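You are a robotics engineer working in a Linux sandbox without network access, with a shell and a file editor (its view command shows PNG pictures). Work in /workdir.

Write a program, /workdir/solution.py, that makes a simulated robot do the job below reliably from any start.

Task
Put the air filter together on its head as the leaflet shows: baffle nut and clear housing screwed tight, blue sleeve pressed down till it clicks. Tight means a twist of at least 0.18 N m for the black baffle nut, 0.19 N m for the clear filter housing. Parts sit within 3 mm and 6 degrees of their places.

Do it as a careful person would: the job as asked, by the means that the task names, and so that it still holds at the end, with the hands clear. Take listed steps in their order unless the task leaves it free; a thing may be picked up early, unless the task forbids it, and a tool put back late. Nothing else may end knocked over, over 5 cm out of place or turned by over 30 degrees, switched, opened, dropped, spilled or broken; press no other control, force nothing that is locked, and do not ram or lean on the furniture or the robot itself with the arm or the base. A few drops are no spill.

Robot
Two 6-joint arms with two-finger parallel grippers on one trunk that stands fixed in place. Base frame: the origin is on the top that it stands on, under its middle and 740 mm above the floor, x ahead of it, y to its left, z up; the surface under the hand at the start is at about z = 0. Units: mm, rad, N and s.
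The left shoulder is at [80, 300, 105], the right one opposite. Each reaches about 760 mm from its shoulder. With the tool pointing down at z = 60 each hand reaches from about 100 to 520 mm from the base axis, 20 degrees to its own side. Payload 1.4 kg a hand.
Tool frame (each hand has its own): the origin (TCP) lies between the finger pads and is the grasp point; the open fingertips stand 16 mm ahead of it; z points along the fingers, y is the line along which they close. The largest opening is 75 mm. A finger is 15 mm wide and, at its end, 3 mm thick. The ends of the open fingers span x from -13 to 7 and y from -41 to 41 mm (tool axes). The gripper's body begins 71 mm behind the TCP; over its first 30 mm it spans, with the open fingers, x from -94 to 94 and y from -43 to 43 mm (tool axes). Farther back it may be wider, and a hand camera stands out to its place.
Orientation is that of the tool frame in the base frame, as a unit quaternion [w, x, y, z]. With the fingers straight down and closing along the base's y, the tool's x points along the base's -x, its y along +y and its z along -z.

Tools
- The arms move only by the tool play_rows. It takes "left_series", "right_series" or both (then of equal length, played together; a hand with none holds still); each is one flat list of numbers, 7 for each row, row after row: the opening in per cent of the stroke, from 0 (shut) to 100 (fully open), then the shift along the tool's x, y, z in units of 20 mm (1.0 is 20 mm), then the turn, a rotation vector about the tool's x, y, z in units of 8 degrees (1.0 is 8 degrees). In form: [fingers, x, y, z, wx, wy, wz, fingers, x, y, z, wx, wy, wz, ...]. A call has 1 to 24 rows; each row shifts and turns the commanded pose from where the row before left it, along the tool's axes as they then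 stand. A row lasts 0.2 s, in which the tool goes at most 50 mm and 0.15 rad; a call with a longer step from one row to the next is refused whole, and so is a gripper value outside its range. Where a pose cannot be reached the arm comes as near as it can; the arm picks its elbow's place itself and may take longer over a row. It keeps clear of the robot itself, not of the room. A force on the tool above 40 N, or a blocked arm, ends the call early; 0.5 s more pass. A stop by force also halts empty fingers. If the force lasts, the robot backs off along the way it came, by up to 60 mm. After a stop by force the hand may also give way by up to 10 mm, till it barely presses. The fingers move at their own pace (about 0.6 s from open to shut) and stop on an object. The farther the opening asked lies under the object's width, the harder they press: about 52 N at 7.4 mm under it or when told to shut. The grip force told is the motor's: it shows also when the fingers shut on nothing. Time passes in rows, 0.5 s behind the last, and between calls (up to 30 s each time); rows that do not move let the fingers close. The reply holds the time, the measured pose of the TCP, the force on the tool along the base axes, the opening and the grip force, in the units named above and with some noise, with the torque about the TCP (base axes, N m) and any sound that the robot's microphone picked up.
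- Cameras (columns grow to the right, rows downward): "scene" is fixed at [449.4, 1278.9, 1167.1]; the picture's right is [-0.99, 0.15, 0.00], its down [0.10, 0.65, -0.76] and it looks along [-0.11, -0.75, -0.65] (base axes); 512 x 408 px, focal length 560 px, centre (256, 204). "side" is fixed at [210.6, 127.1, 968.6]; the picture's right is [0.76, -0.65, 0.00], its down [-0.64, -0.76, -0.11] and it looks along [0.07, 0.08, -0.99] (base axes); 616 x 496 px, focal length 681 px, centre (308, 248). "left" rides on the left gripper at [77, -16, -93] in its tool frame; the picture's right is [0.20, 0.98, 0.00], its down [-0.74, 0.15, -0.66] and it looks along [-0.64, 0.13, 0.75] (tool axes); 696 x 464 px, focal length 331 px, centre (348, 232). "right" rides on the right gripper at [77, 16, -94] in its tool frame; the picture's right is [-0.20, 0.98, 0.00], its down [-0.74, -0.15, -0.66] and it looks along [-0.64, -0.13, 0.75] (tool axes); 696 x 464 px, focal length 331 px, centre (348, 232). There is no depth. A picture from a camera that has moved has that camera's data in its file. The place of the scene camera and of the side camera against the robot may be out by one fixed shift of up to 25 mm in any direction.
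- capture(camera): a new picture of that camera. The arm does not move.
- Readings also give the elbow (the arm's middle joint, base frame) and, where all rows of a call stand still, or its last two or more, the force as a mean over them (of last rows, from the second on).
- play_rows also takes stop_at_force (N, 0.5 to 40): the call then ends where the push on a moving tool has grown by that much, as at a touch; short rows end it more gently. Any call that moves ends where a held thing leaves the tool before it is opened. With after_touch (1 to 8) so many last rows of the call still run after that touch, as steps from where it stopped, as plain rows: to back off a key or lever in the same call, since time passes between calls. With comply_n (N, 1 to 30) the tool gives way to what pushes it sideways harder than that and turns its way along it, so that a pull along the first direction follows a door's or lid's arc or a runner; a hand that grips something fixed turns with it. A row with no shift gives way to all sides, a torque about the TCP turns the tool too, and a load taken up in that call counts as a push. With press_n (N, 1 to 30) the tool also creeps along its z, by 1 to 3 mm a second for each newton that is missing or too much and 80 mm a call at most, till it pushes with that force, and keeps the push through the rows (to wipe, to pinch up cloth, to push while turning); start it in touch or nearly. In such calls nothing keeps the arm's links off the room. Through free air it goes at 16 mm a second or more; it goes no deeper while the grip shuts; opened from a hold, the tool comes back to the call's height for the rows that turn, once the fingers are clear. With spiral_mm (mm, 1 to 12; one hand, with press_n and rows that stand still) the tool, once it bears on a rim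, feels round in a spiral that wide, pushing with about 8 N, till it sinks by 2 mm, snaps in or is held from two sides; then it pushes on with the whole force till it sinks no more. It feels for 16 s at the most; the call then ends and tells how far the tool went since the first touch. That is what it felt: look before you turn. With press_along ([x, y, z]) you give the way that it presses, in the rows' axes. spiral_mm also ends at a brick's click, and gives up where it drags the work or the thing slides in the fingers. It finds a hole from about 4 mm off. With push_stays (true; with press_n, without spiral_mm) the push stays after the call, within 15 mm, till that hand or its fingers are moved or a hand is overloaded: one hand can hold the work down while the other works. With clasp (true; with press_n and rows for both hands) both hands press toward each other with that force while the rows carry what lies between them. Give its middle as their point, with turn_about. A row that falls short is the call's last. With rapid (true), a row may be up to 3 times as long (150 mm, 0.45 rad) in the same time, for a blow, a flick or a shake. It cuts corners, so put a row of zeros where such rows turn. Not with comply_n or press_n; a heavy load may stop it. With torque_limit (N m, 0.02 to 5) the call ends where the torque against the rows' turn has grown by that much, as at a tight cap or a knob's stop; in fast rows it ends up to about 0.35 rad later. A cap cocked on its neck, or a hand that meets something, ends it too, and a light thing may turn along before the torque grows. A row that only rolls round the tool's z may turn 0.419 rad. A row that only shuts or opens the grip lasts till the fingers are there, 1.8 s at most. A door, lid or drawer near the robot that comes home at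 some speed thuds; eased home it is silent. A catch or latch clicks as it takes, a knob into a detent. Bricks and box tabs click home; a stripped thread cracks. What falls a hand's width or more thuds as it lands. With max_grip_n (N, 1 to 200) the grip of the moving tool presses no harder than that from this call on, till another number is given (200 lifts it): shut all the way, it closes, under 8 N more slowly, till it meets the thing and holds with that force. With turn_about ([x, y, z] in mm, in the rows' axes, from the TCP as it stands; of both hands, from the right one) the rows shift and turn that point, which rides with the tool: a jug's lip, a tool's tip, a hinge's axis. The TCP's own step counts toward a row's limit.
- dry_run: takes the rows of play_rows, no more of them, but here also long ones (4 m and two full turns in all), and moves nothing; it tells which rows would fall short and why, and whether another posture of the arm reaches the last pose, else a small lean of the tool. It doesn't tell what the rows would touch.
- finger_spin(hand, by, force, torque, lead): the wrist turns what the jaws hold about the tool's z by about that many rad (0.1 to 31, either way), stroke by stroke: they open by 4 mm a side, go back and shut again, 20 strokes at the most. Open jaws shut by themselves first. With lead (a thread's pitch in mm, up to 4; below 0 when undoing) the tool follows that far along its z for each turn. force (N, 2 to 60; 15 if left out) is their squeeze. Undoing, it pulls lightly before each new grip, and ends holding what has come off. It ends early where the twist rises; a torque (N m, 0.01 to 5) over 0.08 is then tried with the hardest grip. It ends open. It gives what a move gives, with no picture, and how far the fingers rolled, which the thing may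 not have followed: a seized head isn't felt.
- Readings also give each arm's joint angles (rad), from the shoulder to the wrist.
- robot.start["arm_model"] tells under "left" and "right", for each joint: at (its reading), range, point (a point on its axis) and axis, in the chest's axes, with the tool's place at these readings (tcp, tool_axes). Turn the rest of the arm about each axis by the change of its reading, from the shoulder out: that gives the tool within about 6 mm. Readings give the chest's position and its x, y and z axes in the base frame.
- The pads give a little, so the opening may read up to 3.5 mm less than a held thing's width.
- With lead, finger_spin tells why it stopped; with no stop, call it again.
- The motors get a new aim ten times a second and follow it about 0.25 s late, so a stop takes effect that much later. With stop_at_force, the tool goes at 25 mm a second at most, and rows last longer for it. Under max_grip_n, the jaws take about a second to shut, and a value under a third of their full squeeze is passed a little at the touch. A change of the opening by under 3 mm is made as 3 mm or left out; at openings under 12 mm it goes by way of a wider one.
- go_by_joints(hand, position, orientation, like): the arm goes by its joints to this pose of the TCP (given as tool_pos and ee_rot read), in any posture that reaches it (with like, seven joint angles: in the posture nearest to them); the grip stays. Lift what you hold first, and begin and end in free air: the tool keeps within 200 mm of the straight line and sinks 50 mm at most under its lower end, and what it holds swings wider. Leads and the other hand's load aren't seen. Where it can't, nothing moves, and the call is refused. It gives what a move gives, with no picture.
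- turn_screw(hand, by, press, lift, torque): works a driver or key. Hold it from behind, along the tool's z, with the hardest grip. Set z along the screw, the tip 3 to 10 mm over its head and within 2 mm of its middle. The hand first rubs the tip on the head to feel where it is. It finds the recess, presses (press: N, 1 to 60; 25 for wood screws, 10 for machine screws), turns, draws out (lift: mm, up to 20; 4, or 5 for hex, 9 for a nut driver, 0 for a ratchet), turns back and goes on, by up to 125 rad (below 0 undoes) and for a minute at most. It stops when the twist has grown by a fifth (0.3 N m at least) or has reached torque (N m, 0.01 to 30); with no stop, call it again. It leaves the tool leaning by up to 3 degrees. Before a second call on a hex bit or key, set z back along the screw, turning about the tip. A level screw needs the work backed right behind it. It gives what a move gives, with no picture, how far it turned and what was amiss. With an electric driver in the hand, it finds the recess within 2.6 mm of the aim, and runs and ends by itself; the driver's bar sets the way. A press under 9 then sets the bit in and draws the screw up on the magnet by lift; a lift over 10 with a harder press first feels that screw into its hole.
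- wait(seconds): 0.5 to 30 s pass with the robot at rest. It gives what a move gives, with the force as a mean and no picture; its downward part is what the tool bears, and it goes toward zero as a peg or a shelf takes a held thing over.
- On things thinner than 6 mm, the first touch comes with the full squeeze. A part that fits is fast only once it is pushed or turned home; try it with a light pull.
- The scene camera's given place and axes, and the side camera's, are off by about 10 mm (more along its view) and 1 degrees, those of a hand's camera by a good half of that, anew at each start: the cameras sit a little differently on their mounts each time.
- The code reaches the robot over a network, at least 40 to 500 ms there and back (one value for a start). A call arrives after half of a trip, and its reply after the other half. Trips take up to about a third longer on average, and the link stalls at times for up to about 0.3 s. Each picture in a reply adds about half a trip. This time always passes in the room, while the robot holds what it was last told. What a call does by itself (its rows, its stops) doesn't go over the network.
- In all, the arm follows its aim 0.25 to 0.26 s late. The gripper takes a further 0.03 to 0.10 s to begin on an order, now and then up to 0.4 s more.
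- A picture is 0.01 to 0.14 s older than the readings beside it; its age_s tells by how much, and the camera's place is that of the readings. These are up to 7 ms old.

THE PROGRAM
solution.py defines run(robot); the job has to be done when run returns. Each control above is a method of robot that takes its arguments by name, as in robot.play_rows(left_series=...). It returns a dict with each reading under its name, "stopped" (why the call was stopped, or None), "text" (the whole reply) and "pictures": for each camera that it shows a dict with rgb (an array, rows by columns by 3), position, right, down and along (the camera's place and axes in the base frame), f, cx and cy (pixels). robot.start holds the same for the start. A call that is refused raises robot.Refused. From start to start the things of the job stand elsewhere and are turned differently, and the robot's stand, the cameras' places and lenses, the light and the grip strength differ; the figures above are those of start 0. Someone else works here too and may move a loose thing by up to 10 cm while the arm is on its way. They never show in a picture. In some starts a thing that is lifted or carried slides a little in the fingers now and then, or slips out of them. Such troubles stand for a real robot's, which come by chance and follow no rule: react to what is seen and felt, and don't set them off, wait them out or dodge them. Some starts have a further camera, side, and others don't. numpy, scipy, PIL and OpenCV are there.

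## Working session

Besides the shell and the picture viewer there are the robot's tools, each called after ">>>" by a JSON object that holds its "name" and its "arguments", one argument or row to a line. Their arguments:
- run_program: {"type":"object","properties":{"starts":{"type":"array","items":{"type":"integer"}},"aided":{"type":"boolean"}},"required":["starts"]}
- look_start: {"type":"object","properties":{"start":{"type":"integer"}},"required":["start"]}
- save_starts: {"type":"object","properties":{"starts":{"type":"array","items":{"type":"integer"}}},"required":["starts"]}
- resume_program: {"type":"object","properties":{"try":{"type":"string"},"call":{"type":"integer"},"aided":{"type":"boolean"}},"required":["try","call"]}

Start 0 reads:
t: 0.0
left_tool_pos: [399.2, 297.6, 123.3]
left_ee_rot: [0.004, -0.003, 1.0, -0.002]
left_force: [-0.8, -0.3, 0.5]
left_moment: [-0.03, -0.03, 0.0]
left_opening: 75.0
left_finger_force: 0.0
left_joint angles: [0.003, 0.429, 0.0, 1.307, 1.398, 1.567, 0.009]
left_elbow: [190.1, 299.0, 345.0]
right_tool_pos: [387.7, -221.1, 131.2]
right_ee_rot: [-0.002, -0.002, 1.0, -0.003]
right_force: [-0.9, -0.5, -0.5]
right_moment: [0.01, 0.01, 0.02]
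right_opening: 75.0
right_finger_force: 0.0
right_joint angles: [0.211, 0.431, 0.0, 1.274, 1.44, 1.574, 0.208]
right_elbow: [186.9, -273.0, 344.8]
chest position: [0.1, 0.1, 105.0]
chest axes: [[1.0, 0.0, 0.0], [0.0, 1.0, 0.0], [0.0, 0.0, 1.0]]
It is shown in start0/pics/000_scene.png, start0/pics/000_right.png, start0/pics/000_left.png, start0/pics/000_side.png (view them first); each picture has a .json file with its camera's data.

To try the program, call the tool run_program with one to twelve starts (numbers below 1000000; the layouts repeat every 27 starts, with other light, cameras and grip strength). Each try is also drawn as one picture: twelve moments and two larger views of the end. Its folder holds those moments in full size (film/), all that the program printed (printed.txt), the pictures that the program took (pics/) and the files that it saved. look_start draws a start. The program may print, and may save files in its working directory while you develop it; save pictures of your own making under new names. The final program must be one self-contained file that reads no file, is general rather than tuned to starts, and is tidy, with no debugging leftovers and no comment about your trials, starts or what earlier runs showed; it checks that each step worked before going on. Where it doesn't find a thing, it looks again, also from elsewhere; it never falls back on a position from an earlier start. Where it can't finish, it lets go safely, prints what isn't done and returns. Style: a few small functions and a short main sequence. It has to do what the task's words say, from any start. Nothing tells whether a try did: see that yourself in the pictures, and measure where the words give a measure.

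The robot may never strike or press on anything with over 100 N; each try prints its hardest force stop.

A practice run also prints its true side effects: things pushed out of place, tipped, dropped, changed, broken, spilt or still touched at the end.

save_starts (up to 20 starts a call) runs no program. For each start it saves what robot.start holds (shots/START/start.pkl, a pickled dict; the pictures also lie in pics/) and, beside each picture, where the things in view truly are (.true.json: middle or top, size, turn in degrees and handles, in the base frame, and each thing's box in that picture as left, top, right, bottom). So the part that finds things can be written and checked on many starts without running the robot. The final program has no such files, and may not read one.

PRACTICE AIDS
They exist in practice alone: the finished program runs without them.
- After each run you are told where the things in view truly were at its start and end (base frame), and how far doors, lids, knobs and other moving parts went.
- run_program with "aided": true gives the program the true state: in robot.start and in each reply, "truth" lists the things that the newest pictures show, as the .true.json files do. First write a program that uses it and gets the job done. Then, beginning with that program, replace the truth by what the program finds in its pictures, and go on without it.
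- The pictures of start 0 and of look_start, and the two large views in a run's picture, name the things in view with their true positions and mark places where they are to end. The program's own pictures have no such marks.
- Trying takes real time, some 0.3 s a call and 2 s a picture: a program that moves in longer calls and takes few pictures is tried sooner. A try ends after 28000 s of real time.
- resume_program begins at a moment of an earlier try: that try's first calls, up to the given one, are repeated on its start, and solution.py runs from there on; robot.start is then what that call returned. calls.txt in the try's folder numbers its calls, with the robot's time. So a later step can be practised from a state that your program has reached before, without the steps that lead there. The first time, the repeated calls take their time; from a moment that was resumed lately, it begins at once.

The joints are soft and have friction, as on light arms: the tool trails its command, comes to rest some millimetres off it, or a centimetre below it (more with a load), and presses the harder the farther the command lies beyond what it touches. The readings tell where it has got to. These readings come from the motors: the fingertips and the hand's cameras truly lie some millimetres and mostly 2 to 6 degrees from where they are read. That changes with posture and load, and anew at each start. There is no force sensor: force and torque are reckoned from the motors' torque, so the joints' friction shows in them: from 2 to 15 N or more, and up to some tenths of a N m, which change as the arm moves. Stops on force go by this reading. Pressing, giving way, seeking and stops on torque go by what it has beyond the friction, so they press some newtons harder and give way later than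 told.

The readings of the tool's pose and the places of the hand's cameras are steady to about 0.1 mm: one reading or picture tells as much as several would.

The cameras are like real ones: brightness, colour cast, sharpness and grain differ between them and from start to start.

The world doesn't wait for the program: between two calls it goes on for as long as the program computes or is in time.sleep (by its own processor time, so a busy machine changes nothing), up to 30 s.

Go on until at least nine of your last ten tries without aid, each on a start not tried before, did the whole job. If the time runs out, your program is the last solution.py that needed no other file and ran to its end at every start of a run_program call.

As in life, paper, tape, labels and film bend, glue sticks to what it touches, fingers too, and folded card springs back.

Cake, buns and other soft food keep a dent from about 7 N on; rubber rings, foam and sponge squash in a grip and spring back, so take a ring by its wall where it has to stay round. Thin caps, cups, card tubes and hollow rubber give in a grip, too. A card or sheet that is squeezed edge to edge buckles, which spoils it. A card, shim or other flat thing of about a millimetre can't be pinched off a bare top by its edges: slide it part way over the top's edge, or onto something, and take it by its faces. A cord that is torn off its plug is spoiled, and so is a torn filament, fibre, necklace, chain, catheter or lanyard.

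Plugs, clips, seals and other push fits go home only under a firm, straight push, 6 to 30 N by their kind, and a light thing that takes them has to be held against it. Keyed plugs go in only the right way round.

```bash
cd /workdir; ls -laR . | head -50; nproc; free -g; python3 -c "import numpy, scipy, cv2, PIL; print(numpy.__version__, scipy.__version__, cv2.__version__, PIL.__version__)"; python3 --version
```

```text
.:
total 16
drwxr-xr-x  4 agent agent 4096 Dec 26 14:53 .
drwxr-xr-x 22 root  root  4096 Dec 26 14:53 ..
drwxr-xr-x  2 agent agent 4096 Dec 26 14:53 pics
drwxr-xr-x  3 agent agent 4096 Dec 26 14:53 start0

./pics:
total 8
drwxr-xr-x 2 agent agent 4096 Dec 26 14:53 .
drwxr-xr-x 4 agent agent 4096 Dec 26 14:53 ..

./start0:
total 12
drwxr-xr-x 3 agent agent 4096 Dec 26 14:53 .
drwxr-xr-x 4 agent agent 4096 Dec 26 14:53 ..
drwxr-xr-x 2 agent agent 4096 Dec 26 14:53 pics

./start0/pics:
total 1392
drwxr-xr-x 2 agent agent   4096 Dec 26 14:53 .
drwxr-xr-x 3 agent agent   4096 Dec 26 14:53 ..
-rw-r--r-- 1 agent agent    195 Jan  1  1970 000_left.json
-rw-r--r-- 1 agent agent 340380 Jan  1  1970 000_left.png
-rw-r--r-- 1 agent agent    198 Jan  1  1970 000_right.json
-rw-r--r-- 1 agent agent 334099 Jan  1  1970 000_right.png
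-rw-r--r-- 1 agent agent    196 Jan  1  1970 000_scene.json
-rw-r--r-- 1 agent agent 303393 Jan  1  1970 000_scene.png
-rw-r--r-- 1 agent agent    194 Jan  1  1970 000_side.json
-rw-r--r-- 1 agent agent 411950 Jan  1  1970 000_side.png
2
               total        used        free      shared  buff/cache   available
Mem:               3           0           3           0           0           3
Swap:              0           0           0
2.3.5 1.16.1 4.12.0 12.3.0
Python 3.13.15
```

View /workdir/start0/pics/000_scene.png

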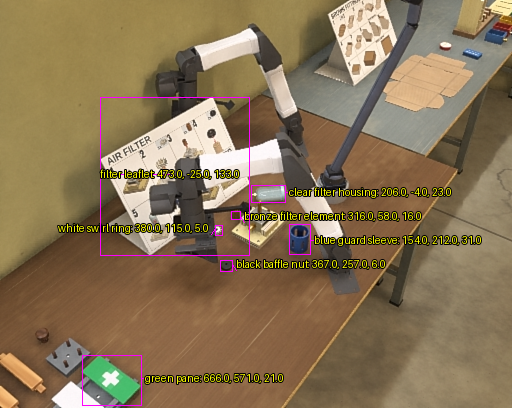

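View /workdir/start0/pics/000_side.png

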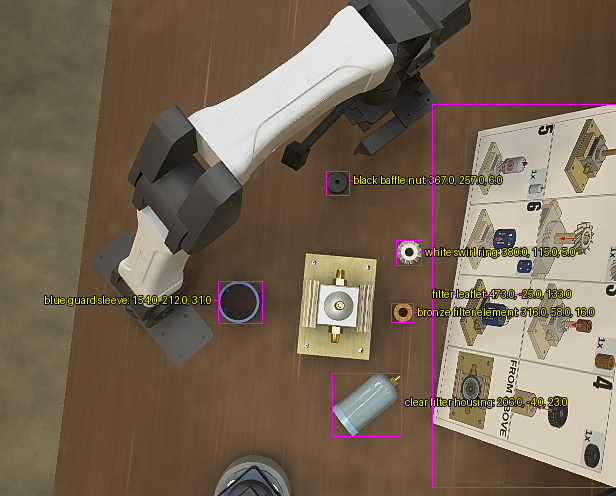

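View /workdir/start0/pics/000_left.png

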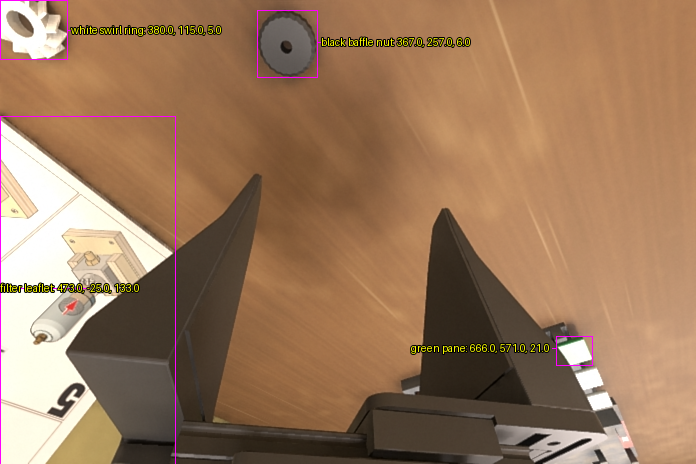

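View /workdir/start0/pics/000_right.png

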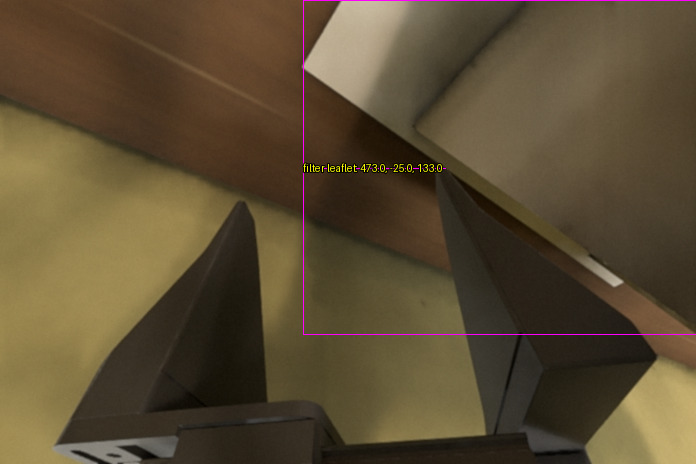

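>>> {"name": "save_starts", "arguments": {
  "starts": [0,1,2,3,4,5,6,7,8,9,10,11,12,13,14,15,16,17,18,19]
}}

```text
shots/0: start.pkl, pics/000_scene.true.json, pics/000_right.true.json, pics/000_left.true.json, pics/000_side.true.json
shots/1: start.pkl, pics/000_scene.true.json, pics/000_right.true.json, pics/000_left.true.json, pics/000_side.true.json
shots/2: start.pkl, pics/000_scene.true.json, pics/000_right.true.json, pics/000_left.true.json, pics/000_side.true.json
shots/3: start.pkl, pics/000_scene.true.json, pics/000_right.true.json, pics/000_left.true.json, pics/000_side.true.json
shots/4: start.pkl, pics/000_scene.true.json, pics/000_right.true.json, pics/000_left.true.json, pics/000_side.true.json
shots/5: start.pkl, pics/000_scene.true.json, pics/000_right.true.json, pics/000_left.true.json, pics/000_side.true.json
shots/6: start.pkl, pics/000_scene.true.json, pics/000_right.true.json, pics/000_left.true.json, pics/000_side.true.json
shots/7: start.pkl, pics/000_scene.true.json, pics/000_right.true.json, pics/000_left.true.json, pics/000_side.true.json
shots/8: start.pkl, pics/000_scene.true.json, pics/000_right.true.json, pics/000_left.true.json, pics/000_side.true.json
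shots/9: start.pkl, pics/000_scene.true.json, pics/000_right.true.json, pics/000_left.true.json, pics/000_side.true.json
shots/10: start.pkl, pics/000_scene.true.json, pics/000_right.true.json, pics/000_left.true.json, pics/000_side.true.json
shots/11: start.pkl, pics/000_scene.true.json, pics/000_right.true.json, pics/000_left.true.json, pics/000_side.true.json
shots/12: start.pkl, pics/000_scene.true.json, pics/000_right.true.json, pics/000_left.true.json, pics/000_side.true.json
shots/13: start.pkl, pics/000_scene.true.json, pics/000_right.true.json, pics/000_left.true.json, pics/000_side.true.json
shots/14: start.pkl, pics/000_scene.true.json, pics/000_right.true.json, pics/000_left.true.json, pics/000_side.true.json
shots/15: start.pkl, pics/000_scene.true.json, pics/000_right.true.json, pics/000_left.true.json, pics/000_side.true.json
shots/16: start.pkl, pics/000_scene.true.json, pics/000_right.true.json, pics/000_left.true.json, pics/000_side.true.json
shots/17: start.pkl, pics/000_scene.true.json, pics/000_right.true.json, pics/000_left.true.json, pics/000_side.true.json
shots/18: start.pkl, pics/000_scene.true.json, pics/000_right.true.json, pics/000_left.true.json, pics/000_side.true.json
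shots/19: start.pkl, pics/000_scene.true.json, pics/000_right.true.json, pics/000_left.true.json, pics/000_side.true.json
```

```bash
cd /workdir; cat start0/pics/*.json; echo; ls shots shots/0 shots/0/pics; cat shots/0/pics/*side.true.json
```

```text
{"position": [321.2, 281.3, 216.0], "right": [-0.2083, 0.9781, -0.0052], "down": [0.732, 0.1593, 0.6623], "along": [0.6487, 0.1341, -0.7492], "f": 331.3, "cx": 348.0, "cy": 232.0, "age_s": 0.095}{"position": [310.8, -205.4, 225.4], "right": [0.1986, 0.9801, -0.0049], "down": [0.7403, -0.1467, 0.6561], "along": [0.6423, -0.1338, -0.7547], "f": 331.3, "cx": 348.0, "cy": 232.0, "age_s": 0.101}{"position": [449.4, 1278.9, 1167.1], "right": [-0.9891, 0.1473, 0.0], "down": [0.0965, 0.6476, -0.7558], "along": [-0.1114, -0.7476, -0.6548], "f": 560.5, "cx": 256.0, "cy": 204.0, "age_s": 0.07}{"position": [210.6, 127.1, 968.6], "right": [0.764, -0.6452, 0.0], "down": [-0.6415, -0.7596, -0.1075], "along": [0.0694, 0.0822, -0.9942], "f": 681.4, "cx": 308.0, "cy": 248.0, "age_s": 0.094}
shots:
0
1
10
11
12
13
14
15
16
17
18
19
2
3
4
5
6
7
8
9

shots/0:
pics
start.pkl

shots/0/pics:
000_left.json
000_left.png
000_left.true.json
000_right.json
000_right.png
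000_right.true.json
000_scene.json
000_scene.png
000_scene.true.json
000_side.json
000_side.png
000_side.true.json
{"time_s": 0.0, "things": [{"name": "white swirl ring", "centre": [380.0, 115.0, 5.0], "size": [34.0, 32.0, 10.0], "yaw": 38.0, "tilt": 0, "foot_top_z": [0.0, 10.0], "box": [396, 240, 421, 265]}, {"name": "bronze filter element", "centre": [316.0, 58.0, 16.0], "size": [26.0, 25.0, 32.0], "yaw": -77.0, "tilt": 0, "foot_top_z": [0.0, 32.0], "box": [391, 303, 413, 322]}, {"name": "black baffle nut", "centre": [367.0, 257.0, 6.0], "size": [32.0, 30.0, 12.0], "yaw": -124.0, "tilt": 0, "foot_top_z": [0.0, 12.0], "box": [326, 171, 349, 195]}, {"name": "clear filter housing", "centre": [206.0, -4.0, 23.0], "size": [47.0, 46.0, 100.0], "yaw": 88.0, "tilt": 90, "foot_top_z": [0.0, 46.0], "box": [332, 373, 401, 436]}, {"name": "blue guard sleeve", "centre": [154.0, 212.0, 31.0], "size": [55.0, 54.0, 62.0], "yaw": 130.0, "tilt": 0, "foot_top_z": [0.0, 62.0], "box": [218, 281, 262, 323]}, {"name": "filter leaflet", "centre": [473.0, -25.0, 133.0], "size": [420.0, 193.0, 265.0], "yaw": -140.0, "tilt": 0, "foot_top_z": [0.0, 265.0], "box": [432, 104, 616, 487]}, {"name": "green pane", "centre": [666.0, 571.0, 21.0], "size": [54.0, 135.0, 5.0], "yaw": -135.0, "tilt": 0, "foot_top_z": [18.0, 23.0]}]}
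```

>>> {"name": "save_starts", "arguments": {
  "starts": [20,21,22,23,24,25,26,27,28,29,30,31,32,33,34,35,36,37,38,39]
}}

```text
shots/20: start.pkl, pics/000_scene.true.json, pics/000_right.true.json, pics/000_left.true.json, pics/000_side.true.json
shots/21: start.pkl, pics/000_scene.true.json, pics/000_right.true.json, pics/000_left.true.json, pics/000_side.true.json
shots/22: start.pkl, pics/000_scene.true.json, pics/000_right.true.json, pics/000_left.true.json, pics/000_side.true.json
shots/23: start.pkl, pics/000_scene.true.json, pics/000_right.true.json, pics/000_left.true.json, pics/000_side.true.json
shots/24: start.pkl, pics/000_scene.true.json, pics/000_right.true.json, pics/000_left.true.json, pics/000_side.true.json
shots/25: start.pkl, pics/000_scene.true.json, pics/000_right.true.json, pics/000_left.true.json, pics/000_side.true.json
shots/26: start.pkl, pics/000_scene.true.json, pics/000_right.true.json, pics/000_left.true.json, pics/000_side.true.json
shots/27: start.pkl, pics/000_scene.true.json, pics/000_right.true.json, pics/000_left.true.json, pics/000_side.true.json
shots/28: start.pkl, pics/000_scene.true.json, pics/000_right.true.json, pics/000_left.true.json, pics/000_side.true.json
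shots/29: start.pkl, pics/000_scene.true.json, pics/000_right.true.json, pics/000_left.true.json, pics/000_side.true.json
shots/30: start.pkl, pics/000_scene.true.json, pics/000_right.true.json, pics/000_left.true.json, pics/000_side.true.json
shots/31: start.pkl, pics/000_scene.true.json, pics/000_right.true.json, pics/000_left.true.json, pics/000_side.true.json
shots/32: start.pkl, pics/000_scene.true.json, pics/000_right.true.json, pics/000_left.true.json, pics/000_side.true.json
shots/33: start.pkl, pics/000_scene.true.json, pics/000_right.true.json, pics/000_left.true.json, pics/000_side.true.json
shots/34: start.pkl, pics/000_scene.true.json, pics/000_right.true.json, pics/000_left.true.json, pics/000_side.true.json
shots/35: start.pkl, pics/000_scene.true.json, pics/000_right.true.json, pics/000_left.true.json, pics/000_side.true.json
shots/36: start.pkl, pics/000_scene.true.json, pics/000_right.true.json, pics/000_left.true.json, pics/000_side.true.json
shots/37: start.pkl, pics/000_scene.true.json, pics/000_right.true.json, pics/000_left.true.json, pics/000_side.true.json
shots/38: start.pkl, pics/000_scene.true.json, pics/000_right.true.json, pics/000_left.true.json, pics/000_side.true.json
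shots/39: start.pkl, pics/000_scene.true.json, pics/000_right.true.json, pics/000_left.true.json, pics/000_side.true.json
```

```bash
cd /workdir; cat > /tmp/a.py <<'E'
import pickle, json, numpy as np, glob
s=pickle.load(open('shots/0/start.pkl','rb'))
for k,v in s.items():
    if k=='pictures':
        for c,p in v.items(): print(c,{a:(b.shape if a=='rgb' else b) for a,b in p.items()})
    else: print(k,repr(v))
E
python3 /tmp/a.py
```

```text
stopped None
text 't: 0.0\nleft_tool_pos: [399.2, 297.6, 123.3]\nleft_ee_rot: [0.004, -0.003, 1.0, -0.002]\nleft_force: [-0.8, -0.3, 0.5]\nleft_moment: [-0.03, -0.03, 0.0]\nleft_opening: 75.0\nleft_finger_force: 0.0\nleft_joint angles: [0.003, 0.429, 0.0, 1.307, 1.398, 1.567, 0.009]\nleft_elbow: [190.1, 299.0, 345.0]\nright_tool_pos: [387.7, -221.1, 131.2]\nright_ee_rot: [-0.002, -0.002, 1.0, -0.003]\nright_force: [-0.9, -0.5, -0.5]\nright_moment: [0.01, 0.01, 0.02]\nright_opening: 75.0\nright_finger_force: 0.0\nright_joint angles: [0.211, 0.431, 0.0, 1.274, 1.44, 1.574, 0.208]\nright_elbow: [186.9, -273.0, 344.8]\nchest position: [0.1, 0.1, 105.0]\nchest axes: [[1.0, 0.0, 0.0], [0.0, 1.0, 0.0], [0.0, 0.0, 1.0]]'
t 0.0
left_tool_pos [399.2, 297.6, 123.3]
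left_ee_rot [0.004, -0.003, 1.0, -0.002]
left_force [-0.8, -0.3, 0.5]
left_moment [-0.03, -0.03, 0.0]
left_opening 75.0
left_finger_force 0.0
left_joint angles [0.003, 0.429, 0.0, 1.307, 1.398, 1.567, 0.009]
left_elbow [190.1, 299.0, 345.0]
right_tool_pos [387.7, -221.1, 131.2]
right_ee_rot [-0.002, -0.002, 1.0, -0.003]
right_force [-0.9, -0.5, -0.5]
right_moment [0.01, 0.01, 0.02]
right_opening 75.0
right_finger_force 0.0
right_joint angles [0.211, 0.431, 0.0, 1.274, 1.44, 1.574, 0.208]
right_elbow [186.9, -273.0, 344.8]
chest position [0.1, 0.1, 105.0]
chest axes [[1.0, 0.0, 0.0], [0.0, 1.0, 0.0], [0.0, 0.0, 1.0]]
scene {'position': array([ 449.4, 1278.9, 1167.1]), 'right': array([-0.9891,  0.1473,  0.    ]), 'down': array([ 0.0965,  0.6476, -0.7558]), 'along': array([-0.1114, -0.7476, -0.6548]), 'f': 560.5, 'cx': 256.0, 'cy': 204.0, 'age_s': 0.07, 'rgb': (408, 512, 3)}
right {'position': array([ 310.8, -205.4,  225.4]), 'right': array([ 0.1986,  0.9801, -0.0049]), 'down': array([ 0.7403, -0.1467,  0.6561]), 'along': array([ 0.6423, -0.1338, -0.7547]), 'f': 331.3, 'cx': 348.0, 'cy': 232.0, 'age_s': 0.101, 'rgb': (464, 696, 3)}
left {'position': array([321.2, 281.3, 216. ]), 'right': array([-0.2083,  0.9781, -0.0052]), 'down': array([0.732 , 0.1593, 0.6623]), 'along': array([ 0.6487,  0.1341, -0.7492]), 'f': 331.3, 'cx': 348.0, 'cy': 232.0, 'age_s': 0.095, 'rgb': (464, 696, 3)}
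side {'position': array([210.6, 127.1, 968.6]), 'right': array([ 0.764 , -0.6452,  0.    ]), 'down': array([-0.6415, -0.7596, -0.1075]), 'along': array([ 0.0694,  0.0822, -0.9942]), 'f': 681.4, 'cx': 308.0, 'cy': 248.0, 'age_s': 0.094, 'rgb': (496, 616, 3)}
arm_model {'left': {'at': [0.00419, 0.42987, 0.0, 1.3069, 1.39836, 1.56696, 0.00873], 'range': [[-2.58309, 3.01942], [-1.53589, 2.05949], [0.0, 0.0], [0.03491, 3.05433], [-1.53589, 1.53589], [0.03491, 3.10669], [-2.05949, 2.05949]], 'point': [[60.0, 300.0, -40.9], [80.0, 299.9, 0.0], [80.0, 299.9, 0.0], [190.0, 299.4, 240.0], [441.6, 298.4, 258.7], [481.5, 298.2, 185.0], [442.3, 298.3, 149.4]], 'axis': [[0.0, 0.0, -1.0], [0.0042, 1.0, 0.0], [0.0, 0.0, 0.0], [0.0042, 1.0, 0.0], [0.0042, 1.0, 0.0], [1.0, -0.0042, 0.0064], [-0.0064, 0.0039, 1.0]], 'slides': [False, False, False, False, False, False, False], 'tcp': [399.1, 297.6, 18.2], 'tool_axes': [[-1.0, -0.0045, -0.0064], [-0.0045, 1.0, -0.004], [0.0064, -0.0039, -1.0]]}, 'right': {'at': [0.21101, 0.43057, 0.0, 1.27496, 1.44059, 1.57481, 0.20769], 'range': [[-2.58309, 3.01942], [-1.53589, 2.05949], [0.0, 0.0], [0.03491, 3.05433], [-1.53589, 1.53589], [0.03491, 3.10669], [-2.05949, 2.05949]], 'point': [[60.0, -300.0, -40.9], [79.6, -295.8, 0.0], [79.6, -295.8, 0.0], [187.3, -272.7, 239.9], [432.6, -220.1, 266.5], [470.9, -212.0, 192.3], [432.1, -220.4, 157.2]], 'axis': [[0.0, 0.0, 1.0], [-0.2095, 0.9778, 0.0], [0.0, 0.0, 0.0], [-0.2095, 0.9778, 0.0], [-0.2095, 0.9778, 0.0], [-0.9778, -0.2095, 0.0046], [-0.0037, -0.0049, -1.0]], 'slides': [False, False, False, False, False, False, False], 'tcp': [387.6, -221.2, 26.3], 'tool_axes': [[-1.0, -0.0035, 0.0037], [-0.0035, 1.0, -0.0049], [-0.0037, -0.0049, -1.0]]}}
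```

```bash
cd /workdir; cat > /tmp/a.py <<'E'
import pickle, json, numpy as np, glob
from PIL import Image
for i in range(40):
    s=pickle.load(open(f'shots/{i}/start.pkl','rb'))
    th={}
    for f in glob.glob(f'shots/{i}/pics/*.true.json'):
        for t in json.load(open(f))['things']: th[t['name']]=t
    print(i, list(s['pictures']), s['left_tool_pos'], s['right_tool_pos'], s['chest position'])
    for c in ('scene','side'):
        if c in s['pictures']:
            p=s['pictures'][c]; print('    ',c,p['position'],p['along'],p['f'],p['rgb'].shape)
    for n,t in th.items():
        if any(k in n for k in ('filter','ring','nut','sleeve','head')): print('      ',n,t['centre'],t['size'],t['yaw'],t['tilt'])
E
python3 /tmp/a.py | head -280
```

```text
0 ['scene', 'right', 'left', 'side'] [399.2, 297.6, 123.3] [387.7, -221.1, 131.2] [0.1, 0.1, 105.0]
     scene [ 449.4 1278.9 1167.1] [-0.1114 -0.7476 -0.6548] 560.5 (408, 512, 3)
     side [210.6 127.1 968.6] [ 0.0694  0.0822 -0.9942] 681.4 (496, 616, 3)
       white swirl ring [380.0, 115.0, 5.0] [34.0, 32.0, 10.0] 38.0 0
       bronze filter element [316.0, 58.0, 16.0] [26.0, 25.0, 32.0] -77.0 0
       black baffle nut [367.0, 257.0, 6.0] [32.0, 30.0, 12.0] -124.0 0
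       clear filter housing [206.0, -4.0, 23.0] [47.0, 46.0, 100.0] 88.0 90
       blue guard sleeve [154.0, 212.0, 31.0] [55.0, 54.0, 62.0] 130.0 0
       filter leaflet [473.0, -25.0, 133.0] [420.0, 193.0, 265.0] -140.0 0
1 ['scene', 'right', 'left', 'side'] [396.5, 297.4, 133.1] [398.7, -297.7, 131.1] [-0.0, -0.1, 105.1]
     scene [-244.5 -702.   915.7] [ 0.4608  0.635  -0.62  ] 560.5 (408, 512, 3)
     side [-378.3  852.1  550.4] [ 0.5848 -0.7397 -0.3329] 681.4 (496, 616, 3)
       white swirl ring [243.0, -1.0, 5.0] [34.0, 32.0, 10.0] -14.0 0
       bronze filter element [287.0, 235.0, 16.0] [26.0, 25.0, 32.0] 0.0 0
       black baffle nut [392.0, 68.0, 6.0] [32.0, 30.0, 12.0] 62.0 0
       clear filter housing [379.0, -158.0, 23.0] [47.0, 46.0, 100.0] 74.0 90
       blue guard sleeve [115.0, 80.0, 31.0] [55.0, 54.0, 62.0] -169.0 0
       filter leaflet [567.0, -15.0, 133.0] [420.0, 193.0, 265.0] -84.0 0
2 ['scene', 'right', 'left', 'side'] [398.9, 297.2, 129.9] [399.9, -299.3, 181.8] [-0.1, -0.0, 105.2]
     scene [ 547.8 1168.5  881.1] [-0.1982 -0.8021 -0.5633] 560.5 (408, 512, 3)
     side [ 173.3 -105.9 1026.2] [ 0.0827  0.2771 -0.9573] 681.4 (496, 616, 3)
       white swirl ring [237.0, 203.0, 5.0] [34.0, 32.0, 10.0] -84.0 0
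       bronze filter element [173.0, 161.0, 16.0] [26.0, 25.0, 32.0] 62.0 0
       black baffle nut [381.0, 247.0, 6.0] [32.0, 30.0, 12.0] 5.0 0
       clear filter housing [238.0, -44.0, 23.0] [47.0, 46.0, 100.0] 152.0 90
       blue guard sleeve [616.0, 246.0, 31.0] [55.0, 54.0, 62.0] -116.0 0
       filter leaflet [476.0, -99.0, 133.0] [420.0, 193.0, 265.0] -143.0 0
3 ['scene', 'right', 'left', 'side'] [398.2, 297.2, 134.2] [306.7, -297.4, 130.8] [0.1, -0.1, 105.1]
     scene [-227.9 -410.8  644.9] [ 0.5935  0.5973 -0.5395] 477.1 (408, 512, 3)
     side [ -28.6  530.3 1388.9] [ 0.2523 -0.2196 -0.9424] 681.4 (496, 616, 3)
       white swirl ring [560.0, 381.0, 5.0] [34.0, 32.0, 10.0] 166.0 0
       bronze filter element [255.0, -129.0, 16.0] [26.0, 25.0, 32.0] 67.0 0
       black baffle nut [236.0, 301.0, 6.0] [32.0, 30.0, 12.0] 148.0 0
       clear filter housing [234.0, 169.0, 23.0] [47.0, 46.0, 100.0] 154.0 90
       blue guard sleeve [400.0, 44.0, 31.0] [55.0, 54.0, 62.0] 19.0 0
       filter leaflet [619.0, -14.0, 133.0] [420.0, 193.0, 265.0] -143.0 0
4 ['scene', 'right', 'left', 'side'] [398.3, 297.5, 133.2] [305.9, -297.9, 131.1] [-0.0, 0.0, 104.9]
     scene [-268.1  134.7  849.8] [ 0.6398  0.1341 -0.7567] 542.1 (408, 512, 3)
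     side [ 625.6    2.7 1038. ] [-0.2997  0.2428 -0.9226] 679.8 (496, 616, 3)
       white swirl ring [198.0, 98.0, 5.0] [34.0, 32.0, 10.0] 122.0 0
       bronze filter element [430.0, 59.0, 16.0] [26.0, 25.0, 32.0] -104.0 0
       black baffle nut [555.0, 453.0, 6.0] [32.0, 30.0, 12.0] -112.0 0
       clear filter housing [194.0, -35.0, 23.0] [47.0, 46.0, 100.0] -14.0 90
       blue guard sleeve [247.0, 217.0, 31.0] [55.0, 54.0, 62.0] 134.0 0
       filter leaflet [584.0, -23.0, 133.0] [420.0, 193.0, 265.0] -133.0 0
5 ['scene', 'right', 'left', 'side'] [399.2, 297.4, 130.8] [299.0, -242.5, 130.6] [0.1, 0.1, 105.0]
     scene [-179.7 -101.3  835.8] [ 0.5266  0.1446 -0.8377] 526.2 (408, 512, 3)
     side [320.9 372.7 931.2] [-0.1257 -0.3874 -0.9133] 596.3 (496, 616, 3)
       white swirl ring [352.0, -72.0, 5.0] [34.0, 32.0, 10.0] -132.0 0
       bronze filter element [60.0, -63.0, 16.0] [26.0, 25.0, 32.0] -178.0 0
       black baffle nut [243.0, 160.0, 6.0] [32.0, 30.0, 12.0] -31.0 0
       clear filter housing [264.0, -113.0, 23.0] [47.0, 46.0, 100.0] -54.0 90
       blue guard sleeve [358.0, 182.0, 31.0] [55.0, 54.0, 62.0] -86.0 0
       filter leaflet [529.0, -112.0, 133.0] [420.0, 193.0, 265.0] -133.0 0
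6 ['scene', 'right', 'left', 'side'] [398.9, 297.7, 128.9] [307.9, -297.3, 180.9] [-0.0, -0.1, 105.0]
     scene [ 479.8 1125.4 1424. ] [-0.1411 -0.6053 -0.7833] 560.5 (408, 512, 3)
     side [ 311.3  -43.6 1382.2] [-0.0723  0.1686 -0.983 ] 681.4 (496, 616, 3)
       white swirl ring [300.0, 233.0, 5.0] [34.0, 32.0, 10.0] 139.0 0
       bronze filter element [333.0, 281.0, 16.0] [26.0, 25.0, 32.0] 113.0 0
       black baffle nut [514.0, 319.0, 6.0] [32.0, 30.0, 12.0] -82.0 0
       clear filter housing [107.0, -87.0, 23.0] [47.0, 46.0, 100.0] -31.0 90
       blue guard sleeve [409.0, 342.0, 31.0] [55.0, 54.0, 62.0] -46.0 0
       filter leaflet [502.0, -85.0, 133.0] [420.0, 193.0, 265.0] -135.0 0
7 ['scene', 'right', 'left', 'side'] [399.2, 297.7, 119.2] [306.5, -297.4, 130.7] [-0.1, 0.1, 104.8]
     scene [-417.1  -32.7  684.4] [ 0.8315  0.1646 -0.5306] 456.6 (408, 512, 3)
     side [ 143.   -45.1 1032.4] [ 0.1086  0.2035 -0.973 ] 501.5 (496, 616, 3)
       white swirl ring [456.0, 318.0, 5.0] [34.0, 32.0, 10.0] 28.0 0
       bronze filter element [427.0, 23.0, 16.0] [26.0, 25.0, 32.0] -108.0 0
       black baffle nut [481.0, 235.0, 6.0] [32.0, 30.0, 12.0] -106.0 0
       clear filter housing [239.0, 225.0, 23.0] [47.0, 46.0, 100.0] 26.0 90
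       blue guard sleeve [302.0, 4.0, 31.0] [55.0, 54.0, 62.0] 65.0 0
       filter leaflet [589.0, -13.0, 133.0] [420.0, 193.0, 265.0] -135.0 0
8 ['scene', 'right', 'left', 'side'] [399.6, 297.2, 120.8] [307.5, -297.7, 180.6] [-0.0, -0.0, 105.1]
     scene [-243.8 -142.4  806.2] [ 0.6476  0.2675 -0.7135] 463.2 (408, 512, 3)
     side [  81.9   92.1 1370.3] [ 0.1481  0.0224 -0.9887] 681.4 (496, 616, 3)
       white swirl ring [449.0, 278.0, 5.0] [34.0, 32.0, 10.0] 40.0 0
       bronze filter element [182.0, 130.0, 16.0] [26.0, 25.0, 32.0] 97.0 0
       black baffle nut [316.0, 223.0, 6.0] [32.0, 30.0, 12.0] 167.0 0
       clear filter housing [269.0, -77.0, 23.0] [47.0, 46.0, 100.0] -132.0 90
       blue guard sleeve [427.0, 201.0, 31.0] [55.0, 54.0, 62.0] -48.0 0
       filter leaflet [498.0, -155.0, 133.0] [420.0, 193.0, 265.0] -131.0 0
9 ['scene', 'right', 'left', 'side'] [397.2, 297.0, 132.2] [306.1, -297.5, 130.9] [0.1, -0.0, 105.1]
     scene [-466.2   40.8  604.6] [ 0.8798  0.0759 -0.4692] 465.4 (408, 512, 3)
     side [  1.  129.5 998.3] [ 0.2923 -0.0422 -0.9554] 613.5 (496, 616, 3)
       white swirl ring [297.0, 253.0, 5.0] [34.0, 32.0, 10.0] -27.0 0
       bronze filter element [293.0, 33.0, 16.0] [26.0, 25.0, 32.0] -116.0 0
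       black baffle nut [439.0, 99.0, 6.0] [32.0, 30.0, 12.0] -151.0 0
       clear filter housing [194.0, 147.0, 23.0] [47.0, 46.0, 100.0] 22.0 90
       blue guard sleeve [391.0, 308.0, 31.0] [55.0, 54.0, 62.0] 138.0 0
       filter leaflet [547.0, -36.0, 133.0] [420.0, 193.0, 265.0] -130.0 0
10 ['scene', 'right', 'left', 'side'] [399.7, 297.5, 116.8] [307.3, -297.9, 180.5] [0.0, -0.1, 104.9]
     scene [888.6 319.2 815.2] [-0.6429 -0.0915 -0.7604] 497.2 (408, 512, 3)
     side [ 147.2  378.5 1043.9] [ 0.1287 -0.144  -0.9812] 616.7 (496, 616, 3)
       white swirl ring [365.0, 379.0, 5.0] [34.0, 32.0, 10.0] 59.0 0
       bronze filter element [272.0, 2.0, 16.0] [26.0, 25.0, 32.0] -164.0 0
       black baffle nut [355.0, 66.0, 6.0] [32.0, 30.0, 12.0] -16.0 0
       clear filter housing [393.0, 160.0, 23.0] [47.0, 46.0, 100.0] 146.0 90
       blue guard sleeve [539.0, 288.0, 31.0] [55.0, 54.0, 62.0] 85.0 0
       filter leaflet [470.0, -84.0, 133.0] [420.0, 193.0, 265.0] -136.0 0
11 ['scene', 'right', 'left', 'side'] [398.4, 297.2, 132.4] [306.4, -297.8, 130.7] [0.0, 0.0, 105.0]
     scene [-402.9  106.7  799.3] [ 0.7578  0.033  -0.6516] 471.6 (408, 512, 3)
     side [-215.2  209.6 1343.4] [ 0.3668 -0.0864 -0.9263] 681.4 (496, 616, 3)
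       white swirl ring [513.0, 229.0, 5.0] [34.0, 32.0, 10.0] -168.0 0
       bronze filter element [164.0, 246.0, 16.0] [26.0, 25.0, 32.0] -148.0 0
       black baffle nut [304.0, 242.0, 6.0] [32.0, 30.0, 12.0] -123.0 0
       clear filter housing [251.0, -61.0, 23.0] [47.0, 46.0, 100.0] -151.0 90
       blue guard sleeve [213.0, 122.0, 31.0] [55.0, 54.0, 62.0] 34.0 0
       filter leaflet [547.0, -67.0, 133.0] [420.0, 193.0, 265.0] -139.0 0
12 ['scene', 'right', 'left', 'side'] [398.6, 297.2, 132.9] [299.9, -241.7, 130.9] [-0.0, 0.1, 105.0]
     scene [-344.8  -69.1 1120.9] [ 0.5412  0.1955 -0.8178] 560.5 (408, 512, 3)
     side [274.1 354.6 953.8] [-0.0041 -0.212  -0.9773] 553.6 (496, 616, 3)
       white swirl ring [427.0, 79.0, 5.0] [34.0, 32.0, 10.0] 45.0 0
       bronze filter element [187.0, -44.0, 16.0] [26.0, 25.0, 32.0] 16.0 0
       black baffle nut [457.0, 290.0, 6.0] [32.0, 30.0, 12.0] -15.0 0
       clear filter housing [318.0, 55.0, 23.0] [47.0, 46.0, 100.0] 79.0 90
       blue guard sleeve [271.0, 349.0, 31.0] [55.0, 54.0, 62.0] 51.0 0
       filter leaflet [532.0, -71.0, 133.0] [420.0, 193.0, 265.0] -133.0 0
13 ['scene', 'right', 'left', 'side'] [398.8, 297.1, 124.8] [299.0, -241.3, 130.9] [-0.1, -0.0, 105.1]
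     scene [-183.5 -151.   837.6] [ 0.4844  0.2675 -0.8329] 533.8 (408, 512, 3)
     side [ 458.2  -28.9 1346.1] [-0.1776  0.17   -0.9693] 681.4 (496, 616, 3)
       white swirl ring [504.0, 332.0, 5.0] [34.0, 32.0, 10.0] 95.0 0
       bronze filter element [415.0, 32.0, 16.0] [26.0, 25.0, 32.0] 47.0 0
       black baffle nut [205.0, 217.0, 6.0] [32.0, 30.0, 12.0] 142.0 0
       clear filter housing [130.0, -114.0, 23.0] [47.0, 46.0, 100.0] -85.0 90
       blue guard sleeve [168.0, 12.0, 31.0] [55.0, 54.0, 62.0] -11.0 0
       filter leaflet [540.0, -93.0, 133.0] [420.0, 193.0, 265.0] -131.0 0
14 ['scene', 'right', 'left', 'side'] [398.6, 297.3, 132.2] [308.1, -297.3, 181.2] [-0.2, -0.1, 105.1]
     scene [-144.1 -143.5  893.3] [ 0.5007  0.2893 -0.8159] 458.6 (408, 512, 3)
     side [ 363.8  186.4 1044.1] [-0.0382 -0.0865 -0.9955] 491.9 (496, 616, 3)
       white swirl ring [364.0, 19.0, 5.0] [34.0, 32.0, 10.0] -35.0 0
       bronze filter element [442.0, 55.0, 16.0] [26.0, 25.0, 32.0] 155.0 0
       black baffle nut [215.0, 200.0, 6.0] [32.0, 30.0, 12.0] -55.0 0
       clear filter housing [285.0, -49.0, 23.0] [47.0, 46.0, 100.0] 116.0 90
       blue guard sleeve [518.0, 225.0, 31.0] [55.0, 54.0, 62.0] 136.0 0
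       filter leaflet [471.0, -154.0, 133.0] [420.0, 193.0, 265.0] -129.0 0
15 ['scene', 'right', 'left', 'side'] [399.8, 297.2, 113.4] [389.5, -219.3, 131.2] [-0.1, -0.1, 105.1]
     scene [-270.7 -153.7  756.1] [ 0.6256  0.3823 -0.6801] 430.8 (408, 512, 3)
     side [ 653.2  363.9 1356.3] [-0.3233 -0.0919 -0.9418] 681.4 (496, 616, 3)
       white swirl ring [254.0, 362.0, 5.0] [34.0, 32.0, 10.0] -96.0 0
       bronze filter element [448.0, 362.0, 16.0] [26.0, 25.0, 32.0] -130.0 0
       black baffle nut [402.0, 283.0, 6.0] [32.0, 30.0, 12.0] 66.0 0
       clear filter housing [154.0, 76.0, 23.0] [47.0, 46.0, 100.0] 128.0 90
       blue guard sleeve [368.0, 429.0, 31.0] [55.0, 54.0, 62.0] 152.0 0
       filter leaflet [535.0, 28.0, 133.0] [420.0, 193.0, 265.0] -127.0 0
16 ['scene', 'right', 'left', 'side'] [398.8, 297.5, 126.6] [307.5, -297.8, 130.6] [0.2, -0.0, 105.0]
     scene [-390.    94.1  793.5] [ 0.7431  0.0135 -0.6691] 503.2 (408, 512, 3)
     side [   4.1 -263.  1330.4] [ 0.1957  0.3508 -0.9158] 681.4 (496, 616, 3)
       white swirl ring [400.0, 37.0, 5.0] [34.0, 32.0, 10.0] 123.0 0
       bronze filter element [126.0, 179.0, 16.0] [26.0, 25.0, 32.0] 159.0 0
       black baffle nut [503.0, 159.0, 6.0] [32.0, 30.0, 12.0] 116.0 0
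       clear filter housing [343.0, 245.0, 23.0] [47.0, 46.0, 100.0] -44.0 90
       blue guard sleeve [404.0, 350.0, 31.0] [55.0, 54.0, 62.0] -83.0 0
       filter leaflet [546.0, -83.0, 133.0] [420.0, 193.0, 265.0] -142.0 0
17 ['scene', 'right', 'left', 'side'] [399.2, 297.2, 115.1] [306.4, -297.7, 130.7] [-0.2, -0.0, 105.0]
     scene [-375.3 -546.9  975.7] [ 0.5035  0.5454 -0.6701] 560.5 (408, 512, 3)
     side [-708.8  101.8  936.3] [ 0.7775  0.0271 -0.6284] 681.4 (496, 616, 3)
       white swirl ring [430.0, 167.0, 5.0] [34.0, 32.0, 10.0] -28.0 0
       bronze filter element [285.0, 284.0, 16.0] [26.0, 25.0, 32.0] 40.0 0
       black baffle nut [417.0, 347.0, 6.0] [32.0, 30.0, 12.0] 75.0 0
       clear filter housing [101.0, 122.0, 23.0] [47.0, 46.0, 100.0] 156.0 90
       blue guard sleeve [404.0, 77.0, 31.0] [55.0, 54.0, 62.0] -18.0 0
       filter leaflet [532.0, -29.0, 133.0] [420.0, 193.0, 265.0] -140.0 0
18 ['scene', 'right', 'left', 'side'] [399.1, 297.2, 126.7] [307.6, -298.0, 130.7] [-0.0, 0.1, 105.1]
     scene [648.4 990.7 991.6] [-0.2863 -0.6625 -0.6922] 560.5 (408, 512, 3)
     side [ 402.2  -28.3 1042.9] [-0.1267  0.2747 -0.9531] 587.9 (496, 616, 3)
       white swirl ring [351.0, 339.0, 5.0] [34.0, 32.0, 10.0] 52.0 0
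       bronze filter element [156.0, 35.0, 16.0] [26.0, 25.0, 32.0] -53.0 0
       black baffle nut [529.0, 274.0, 6.0] [32.0, 30.0, 12.0] 13.0 0
       clear filter housing [234.0, 74.0, 23.0] [47.0, 46.0, 100.0] -120.0 90
       blue guard sleeve [197.0, 198.0, 31.0] [55.0, 54.0, 62.0] -40.0 0
       filter leaflet [548.0, -44.0, 133.0] [420.0, 193.0, 265.0] -137.0 0
19 ['scene', 'right', 'left', 'side'] [398.3, 297.4, 131.5] [306.6, -297.6, 130.8] [-0.0, 0.0, 105.1]
     scene [837.2 317.8 902.6] [-0.5295 -0.1097 -0.8412] 487.3 (408, 512, 3)
     side [ -19.2  474.2 1346. ] [ 0.258  -0.2223 -0.9402] 681.4 (496, 616, 3)
       white swirl ring [586.0, 350.0, 5.0] [34.0, 32.0, 10.0] 128.0 0
       bronze filter element [444.0, 259.0, 16.0] [26.0, 25.0, 32.0] 9.0 0
       black baffle nut [235.0, 167.0, 6.0] [32.0, 30.0, 12.0] 160.0 0
       clear filter housing [233.0, -99.0, 23.0] [47.0, 46.0, 100.0] 45.0 90
       blue guard sleeve [239.0, 48.0, 31.0] [55.0, 54.0, 62.0] -25.0 0
       filter leaflet [612.0, -28.0, 133.0] [420.0, 193.0, 265.0] -131.0 0
20 ['scene', 'right', 'left', 'side'] [398.7, 297.4, 127.0] [308.1, -298.1, 181.1] [0.2, 0.0, 105.1]
     scene [-135.1 -205.8  868.7] [ 0.4116  0.3997 -0.8191] 524.5 (408, 512, 3)
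     side [ 370.  1175.3 1447.1] [-0.0438 -0.6138 -0.7883] 681.4 (496, 616, 3)
       white swirl ring [438.0, 271.0, 5.0] [34.0, 32.0, 10.0] -169.0 0
       bronze filter element [307.0, 224.0, 16.0] [26.0, 25.0, 32.0] -49.0 0
       black baffle nut [365.0, 343.0, 6.0] [32.0, 30.0, 12.0] -22.0 0
       clear filter housing [114.0, -23.0, 23.0] [47.0, 46.0, 100.0] -26.0 90
       blue guard sleeve [632.0, 185.0, 31.0] [55.0, 54.0, 62.0] -31.0 0
       filter leaflet [490.0, -79.0, 133.0] [420.0, 193.0, 265.0] -136.0 0
21 ['scene', 'right', 'left', 'side'] [398.6, 297.1, 128.6] [399.5, -297.6, 130.5] [0.0, -0.1, 105.1]
     scene [-132.  -431.3  811.8] [ 0.3572  0.5541 -0.752 ] 527.8 (408, 512, 3)
     side [-32.3 249.3 940.6] [ 0.2461 -0.2668 -0.9318] 587.9 (496, 616, 3)
       white swirl ring [125.0, 174.0, 5.0] [34.0, 32.0, 10.0] 77.0 0
       bronze filter element [105.0, 39.0, 16.0] [26.0, 25.0, 32.0] -42.0 0
       black baffle nut [247.0, 224.0, 6.0] [32.0, 30.0, 12.0] -6.0 0
       clear filter housing [269.0, -191.0, 23.0] [47.0, 46.0, 100.0] 165.0 90
       blue guard sleeve [364.0, 129.0, 31.0] [55.0, 54.0, 62.0] 165.0 0
       filter leaflet [549.0, 39.0, 133.0] [420.0, 193.0, 265.0] -82.0 0
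22 ['scene', 'right', 'left', 'side'] [398.7, 297.1, 130.8] [299.7, -241.7, 130.8] [-0.1, -0.0, 105.0]
     scene [-340.6 -169.3  670.5] [ 0.7119  0.3627 -0.6014] 459.1 (408, 512, 3)
     side [ 120.6  271.2 1032.5] [ 0.144  -0.0689 -0.9872] 497.2 (496, 616, 3)
       white swirl ring [460.0, 350.0, 5.0] [34.0, 32.0, 10.0] -176.0 0
       bronze filter element [86.0, 98.0, 16.0] [26.0, 25.0, 32.0] -9.0 0
       black baffle nut [525.0, 193.0, 6.0] [32.0, 30.0, 12.0] 30.0 0
       clear filter housing [284.0, -98.0, 23.0] [47.0, 46.0, 100.0] 117.0 90
       blue guard sleeve [409.0, 251.0, 31.0] [55.0, 54.0, 62.0] -31.0 0
       filter leaflet [540.0, -95.0, 133.0] [420.0, 193.0, 265.0] -137.0 0
23 ['scene', 'right', 'left', 'side'] [399.7, 297.1, 121.1] [307.6, -297.9, 180.9] [0.1, -0.2, 105.2]
     scene [-741.9  142.3 1536.7] [ 0.6121  0.0354 -0.79  ] 560.5 (408, 512, 3)
     side [ 164.8  413.  1079.5] [ 0.0956 -0.0958 -0.9908] 554.7 (496, 616, 3)
       white swirl ring [314.0, 346.0, 5.0] [34.0, 32.0, 10.0] -107.0 0
       bronze filter element [240.0, 124.0, 16.0] [26.0, 25.0, 32.0] -26.0 0
       black baffle nut [337.0, 484.0, 6.0] [32.0, 30.0, 12.0] -147.0 0
       clear filter housing [436.0, 146.0, 23.0] [47.0, 46.0, 100.0] 169.0 90
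       blue guard sleeve [184.0, 214.0, 31.0] [55.0, 54.0, 62.0] 43.0 0
       filter leaflet [517.0, -24.0, 133.0] [420.0, 193.0, 265.0] -136.0 0
24 ['scene', 'right', 'left', 'side'] [399.4, 297.3, 112.8] [307.1, -297.5, 130.7] [0.1, -0.0, 105.0]
     scene [-164.3   66.8  857.7] [ 0.602   0.0077 -0.7984] 497.2 (408, 512, 3)
     side [ 379.8 -126.5  984.2] [-0.0697  0.3427 -0.9369] 639.3 (496, 616, 3)
       white swirl ring [257.0, 58.0, 5.0] [34.0, 32.0, 10.0] -101.0 0
       bronze filter element [244.0, -68.0, 16.0] [26.0, 25.0, 32.0] -126.0 0
       black baffle nut [554.0, 223.0, 6.0] [32.0, 30.0, 12.0] -142.0 0
       clear filter housing [489.0, 82.0, 23.0] [47.0, 46.0, 100.0] 22.0 90
       blue guard sleeve [479.0, 272.0, 31.0] [55.0, 54.0, 62.0] -166.0 0
       filter leaflet [540.0, -58.0, 133.0] [420.0, 193.0, 265.0] -136.0 0
25 ['scene', 'right', 'left', 'side'] [399.7, 297.2, 117.6] [307.1, -297.6, 180.7] [0.2, -0.2, 105.0]
     scene [-186.9 -153.2  817.2] [ 0.5821  0.2447 -0.7754] 494.7 (408, 512, 3)
     side [ 353.3  308.  1374.7] [-0.0856 -0.1153 -0.9896] 681.4 (496, 616, 3)
       white swirl ring [208.0, 89.0, 5.0] [34.0, 32.0, 10.0] 164.0 0
       bronze filter element [155.0, -91.0, 16.0] [26.0, 25.0, 32.0] -125.0 0
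       black baffle nut [494.0, 197.0, 6.0] [32.0, 30.0, 12.0] -76.0 0
       clear filter housing [293.0, 26.0, 23.0] [47.0, 46.0, 100.0] -152.0 90
       blue guard sleeve [430.0, 383.0, 31.0] [55.0, 54.0, 62.0] -41.0 0
       filter leaflet [496.0, -59.0, 133.0] [420.0, 193.0, 265.0] -128.0 0
26 ['scene', 'right', 'left', 'side'] [398.8, 297.2, 131.4] [307.1, -298.0, 130.5] [-0.0, -0.2, 105.0]
     scene [1218.7  408.1 1029.6] [-0.6055 -0.3132 -0.7316] 560.5 (408, 512, 3)
     side [ 322.9   94.8 1022.5] [ 0.1608  0.0165 -0.9869] 521.4 (496, 616, 3)
       white swirl ring [285.0, 36.0, 5.0] [34.0, 32.0, 10.0] -139.0 0
       bronze filter element [252.0, -23.0, 16.0] [26.0, 25.0, 32.0] 132.0 0
       black baffle nut [692.0, 67.0, 6.0] [32.0, 30.0, 12.0] -105.0 0
       clear filter housing [201.0, 83.0, 23.0] [47.0, 46.0, 100.0] -5.0 90
       blue guard sleeve [403.0, 167.0, 31.0] [55.0, 54.0, 62.0] -64.0 0
       filter leaflet [453.0, -215.0, 133.0] [420.0, 193.0, 265.0] 163.0 0
27 ['scene', 'right', 'left', 'side'] [399.1, 297.4, 123.2] [387.1, -219.9, 131.3] [-0.1, 0.2, 105.2]
     scene [-234.7 -286.5  580.8] [ 0.6056  0.5932 -0.5304] 557.1 (408, 512, 3)
     side [ 71.3 320.5 909.6] [ 0.263  -0.1782 -0.9482] 681.4 (496, 616, 3)
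       white swirl ring [380.0, 115.0, 5.0] [34.0, 32.0, 10.0] 38.0 0
       bronze filter element [316.0, 58.0, 16.0] [26.0, 25.0, 32.0] -77.0 0
       black baffle nut [367.0, 257.0, 6.0] [32.0, 30.0, 12.0] -124.0 0
       clear filter housing [206.0, -4.0, 23.0] [47.0, 46.0, 100.0] 88.0 90
       blue guard sleeve [154.0, 212.0, 31.0] [55.0, 54.0, 62.0] 130.0 0
       filter leaflet [473.0, -25.0, 133.0] [420.0, 193.0, 265.0] -140.0 0
28 ['scene', 'right', 'left', 'side'] [396.5, 297.7, 132.6] [398.4, -297.7, 130.9] [0.1, -0.1, 105.0]
     scene [-68.3 376.8 788.6] [ 0.3857 -0.4794 -0.7883] 548.8 (408, 512, 3)
     side [  57.  -222.1  909.5] [ 0.2509  0.3018 -0.9198] 658.7 (496, 616, 3)
       white swirl ring [243.0, -1.0, 5.0] [34.0, 32.0, 10.0] -14.0 0
       bronze filter element [287.0, 235.0, 16.0] [26.0, 25.0, 32.0] 0.0 0
       black baffle nut [392.0, 68.0, 6.0] [32.0, 30.0, 12.0] 62.0 0
       clear filter housing [379.0, -158.0, 23.0] [47.0, 46.0, 100.0] 74.0 90
       blue guard sleeve [115.0, 80.0, 31.0] [55.0, 54.0, 62.0] -169.0 0
       filter leaflet [567.0, -15.0, 133.0] [420.0, 193.0, 265.0] -84.0 0
29 ['scene', 'right', 'left', 'side'] [398.9, 297.0, 130.0] [399.4, -297.8, 181.5] [-0.0, -0.1, 105.0]
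     scene [-333.8  238.1  760.5] [ 0.7406 -0.0623 -0.6691] 560.5 (408, 512, 3)
     side [ 438.3  153.4 1079.8] [-0.1201 -0.0714 -0.9902] 526.3 (496, 616, 3)
       white swirl ring [237.0, 203.0, 5.0] [34.0, 32.0, 10.0] -84.0 0
       bronze filter element [173.0, 161.0, 16.0] [26.0, 25.0, 32.0] 62.0 0
       black baffle nut [381.0, 247.0, 6.0] [32.0, 30.0, 12.0] 5.0 0
       clear filter housing [238.0, -44.0, 23.0] [47.0, 46.0, 100.0] 152.0 90
       blue guard sleeve [616.0, 246.0, 31.0] [55.0, 54.0, 62.0] -116.0 0
       filter leaflet [476.0, -99.0, 133.0] [420.0, 193.0, 265.0] -143.0 0
30 ['scene', 'right', 'left', 'side'] [398.7, 297.3, 134.3] [306.6, -297.5, 130.7] [-0.1, 0.3, 105.0]
     scene [-580.5 -262.   996.8] [ 0.6619  0.3745 -0.6494] 560.5 (408, 512, 3)
     side [  99.7  320.7 1097. ] [ 0.2106 -0.1062 -0.9718] 554.4 (496, 616, 3)
       white swirl ring [560.0, 381.0, 5.0] [34.0, 32.0, 10.0] 166.0 0
       bronze filter element [255.0, -129.0, 16.0] [26.0, 25.0, 32.0] 67.0 0
       black baffle nut [236.0, 301.0, 6.0] [32.0, 30.0, 12.0] 148.0 0
       clear filter housing [234.0, 169.0, 23.0] [47.0, 46.0, 100.0] 154.0 90
       blue guard sleeve [400.0, 44.0, 31.0] [55.0, 54.0, 62.0] 19.0 0
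       filter leaflet [619.0, -14.0, 133.0] [420.0, 193.0, 265.0] -143.0 0
31 ['scene', 'right', 'left', 'side'] [398.2, 297.3, 133.2] [306.0, -297.8, 131.1] [-0.0, -0.0, 104.9]Exception ignored on flushing sys.stdout:
BrokenPipeError: [Errno 32] Broken pipe
```

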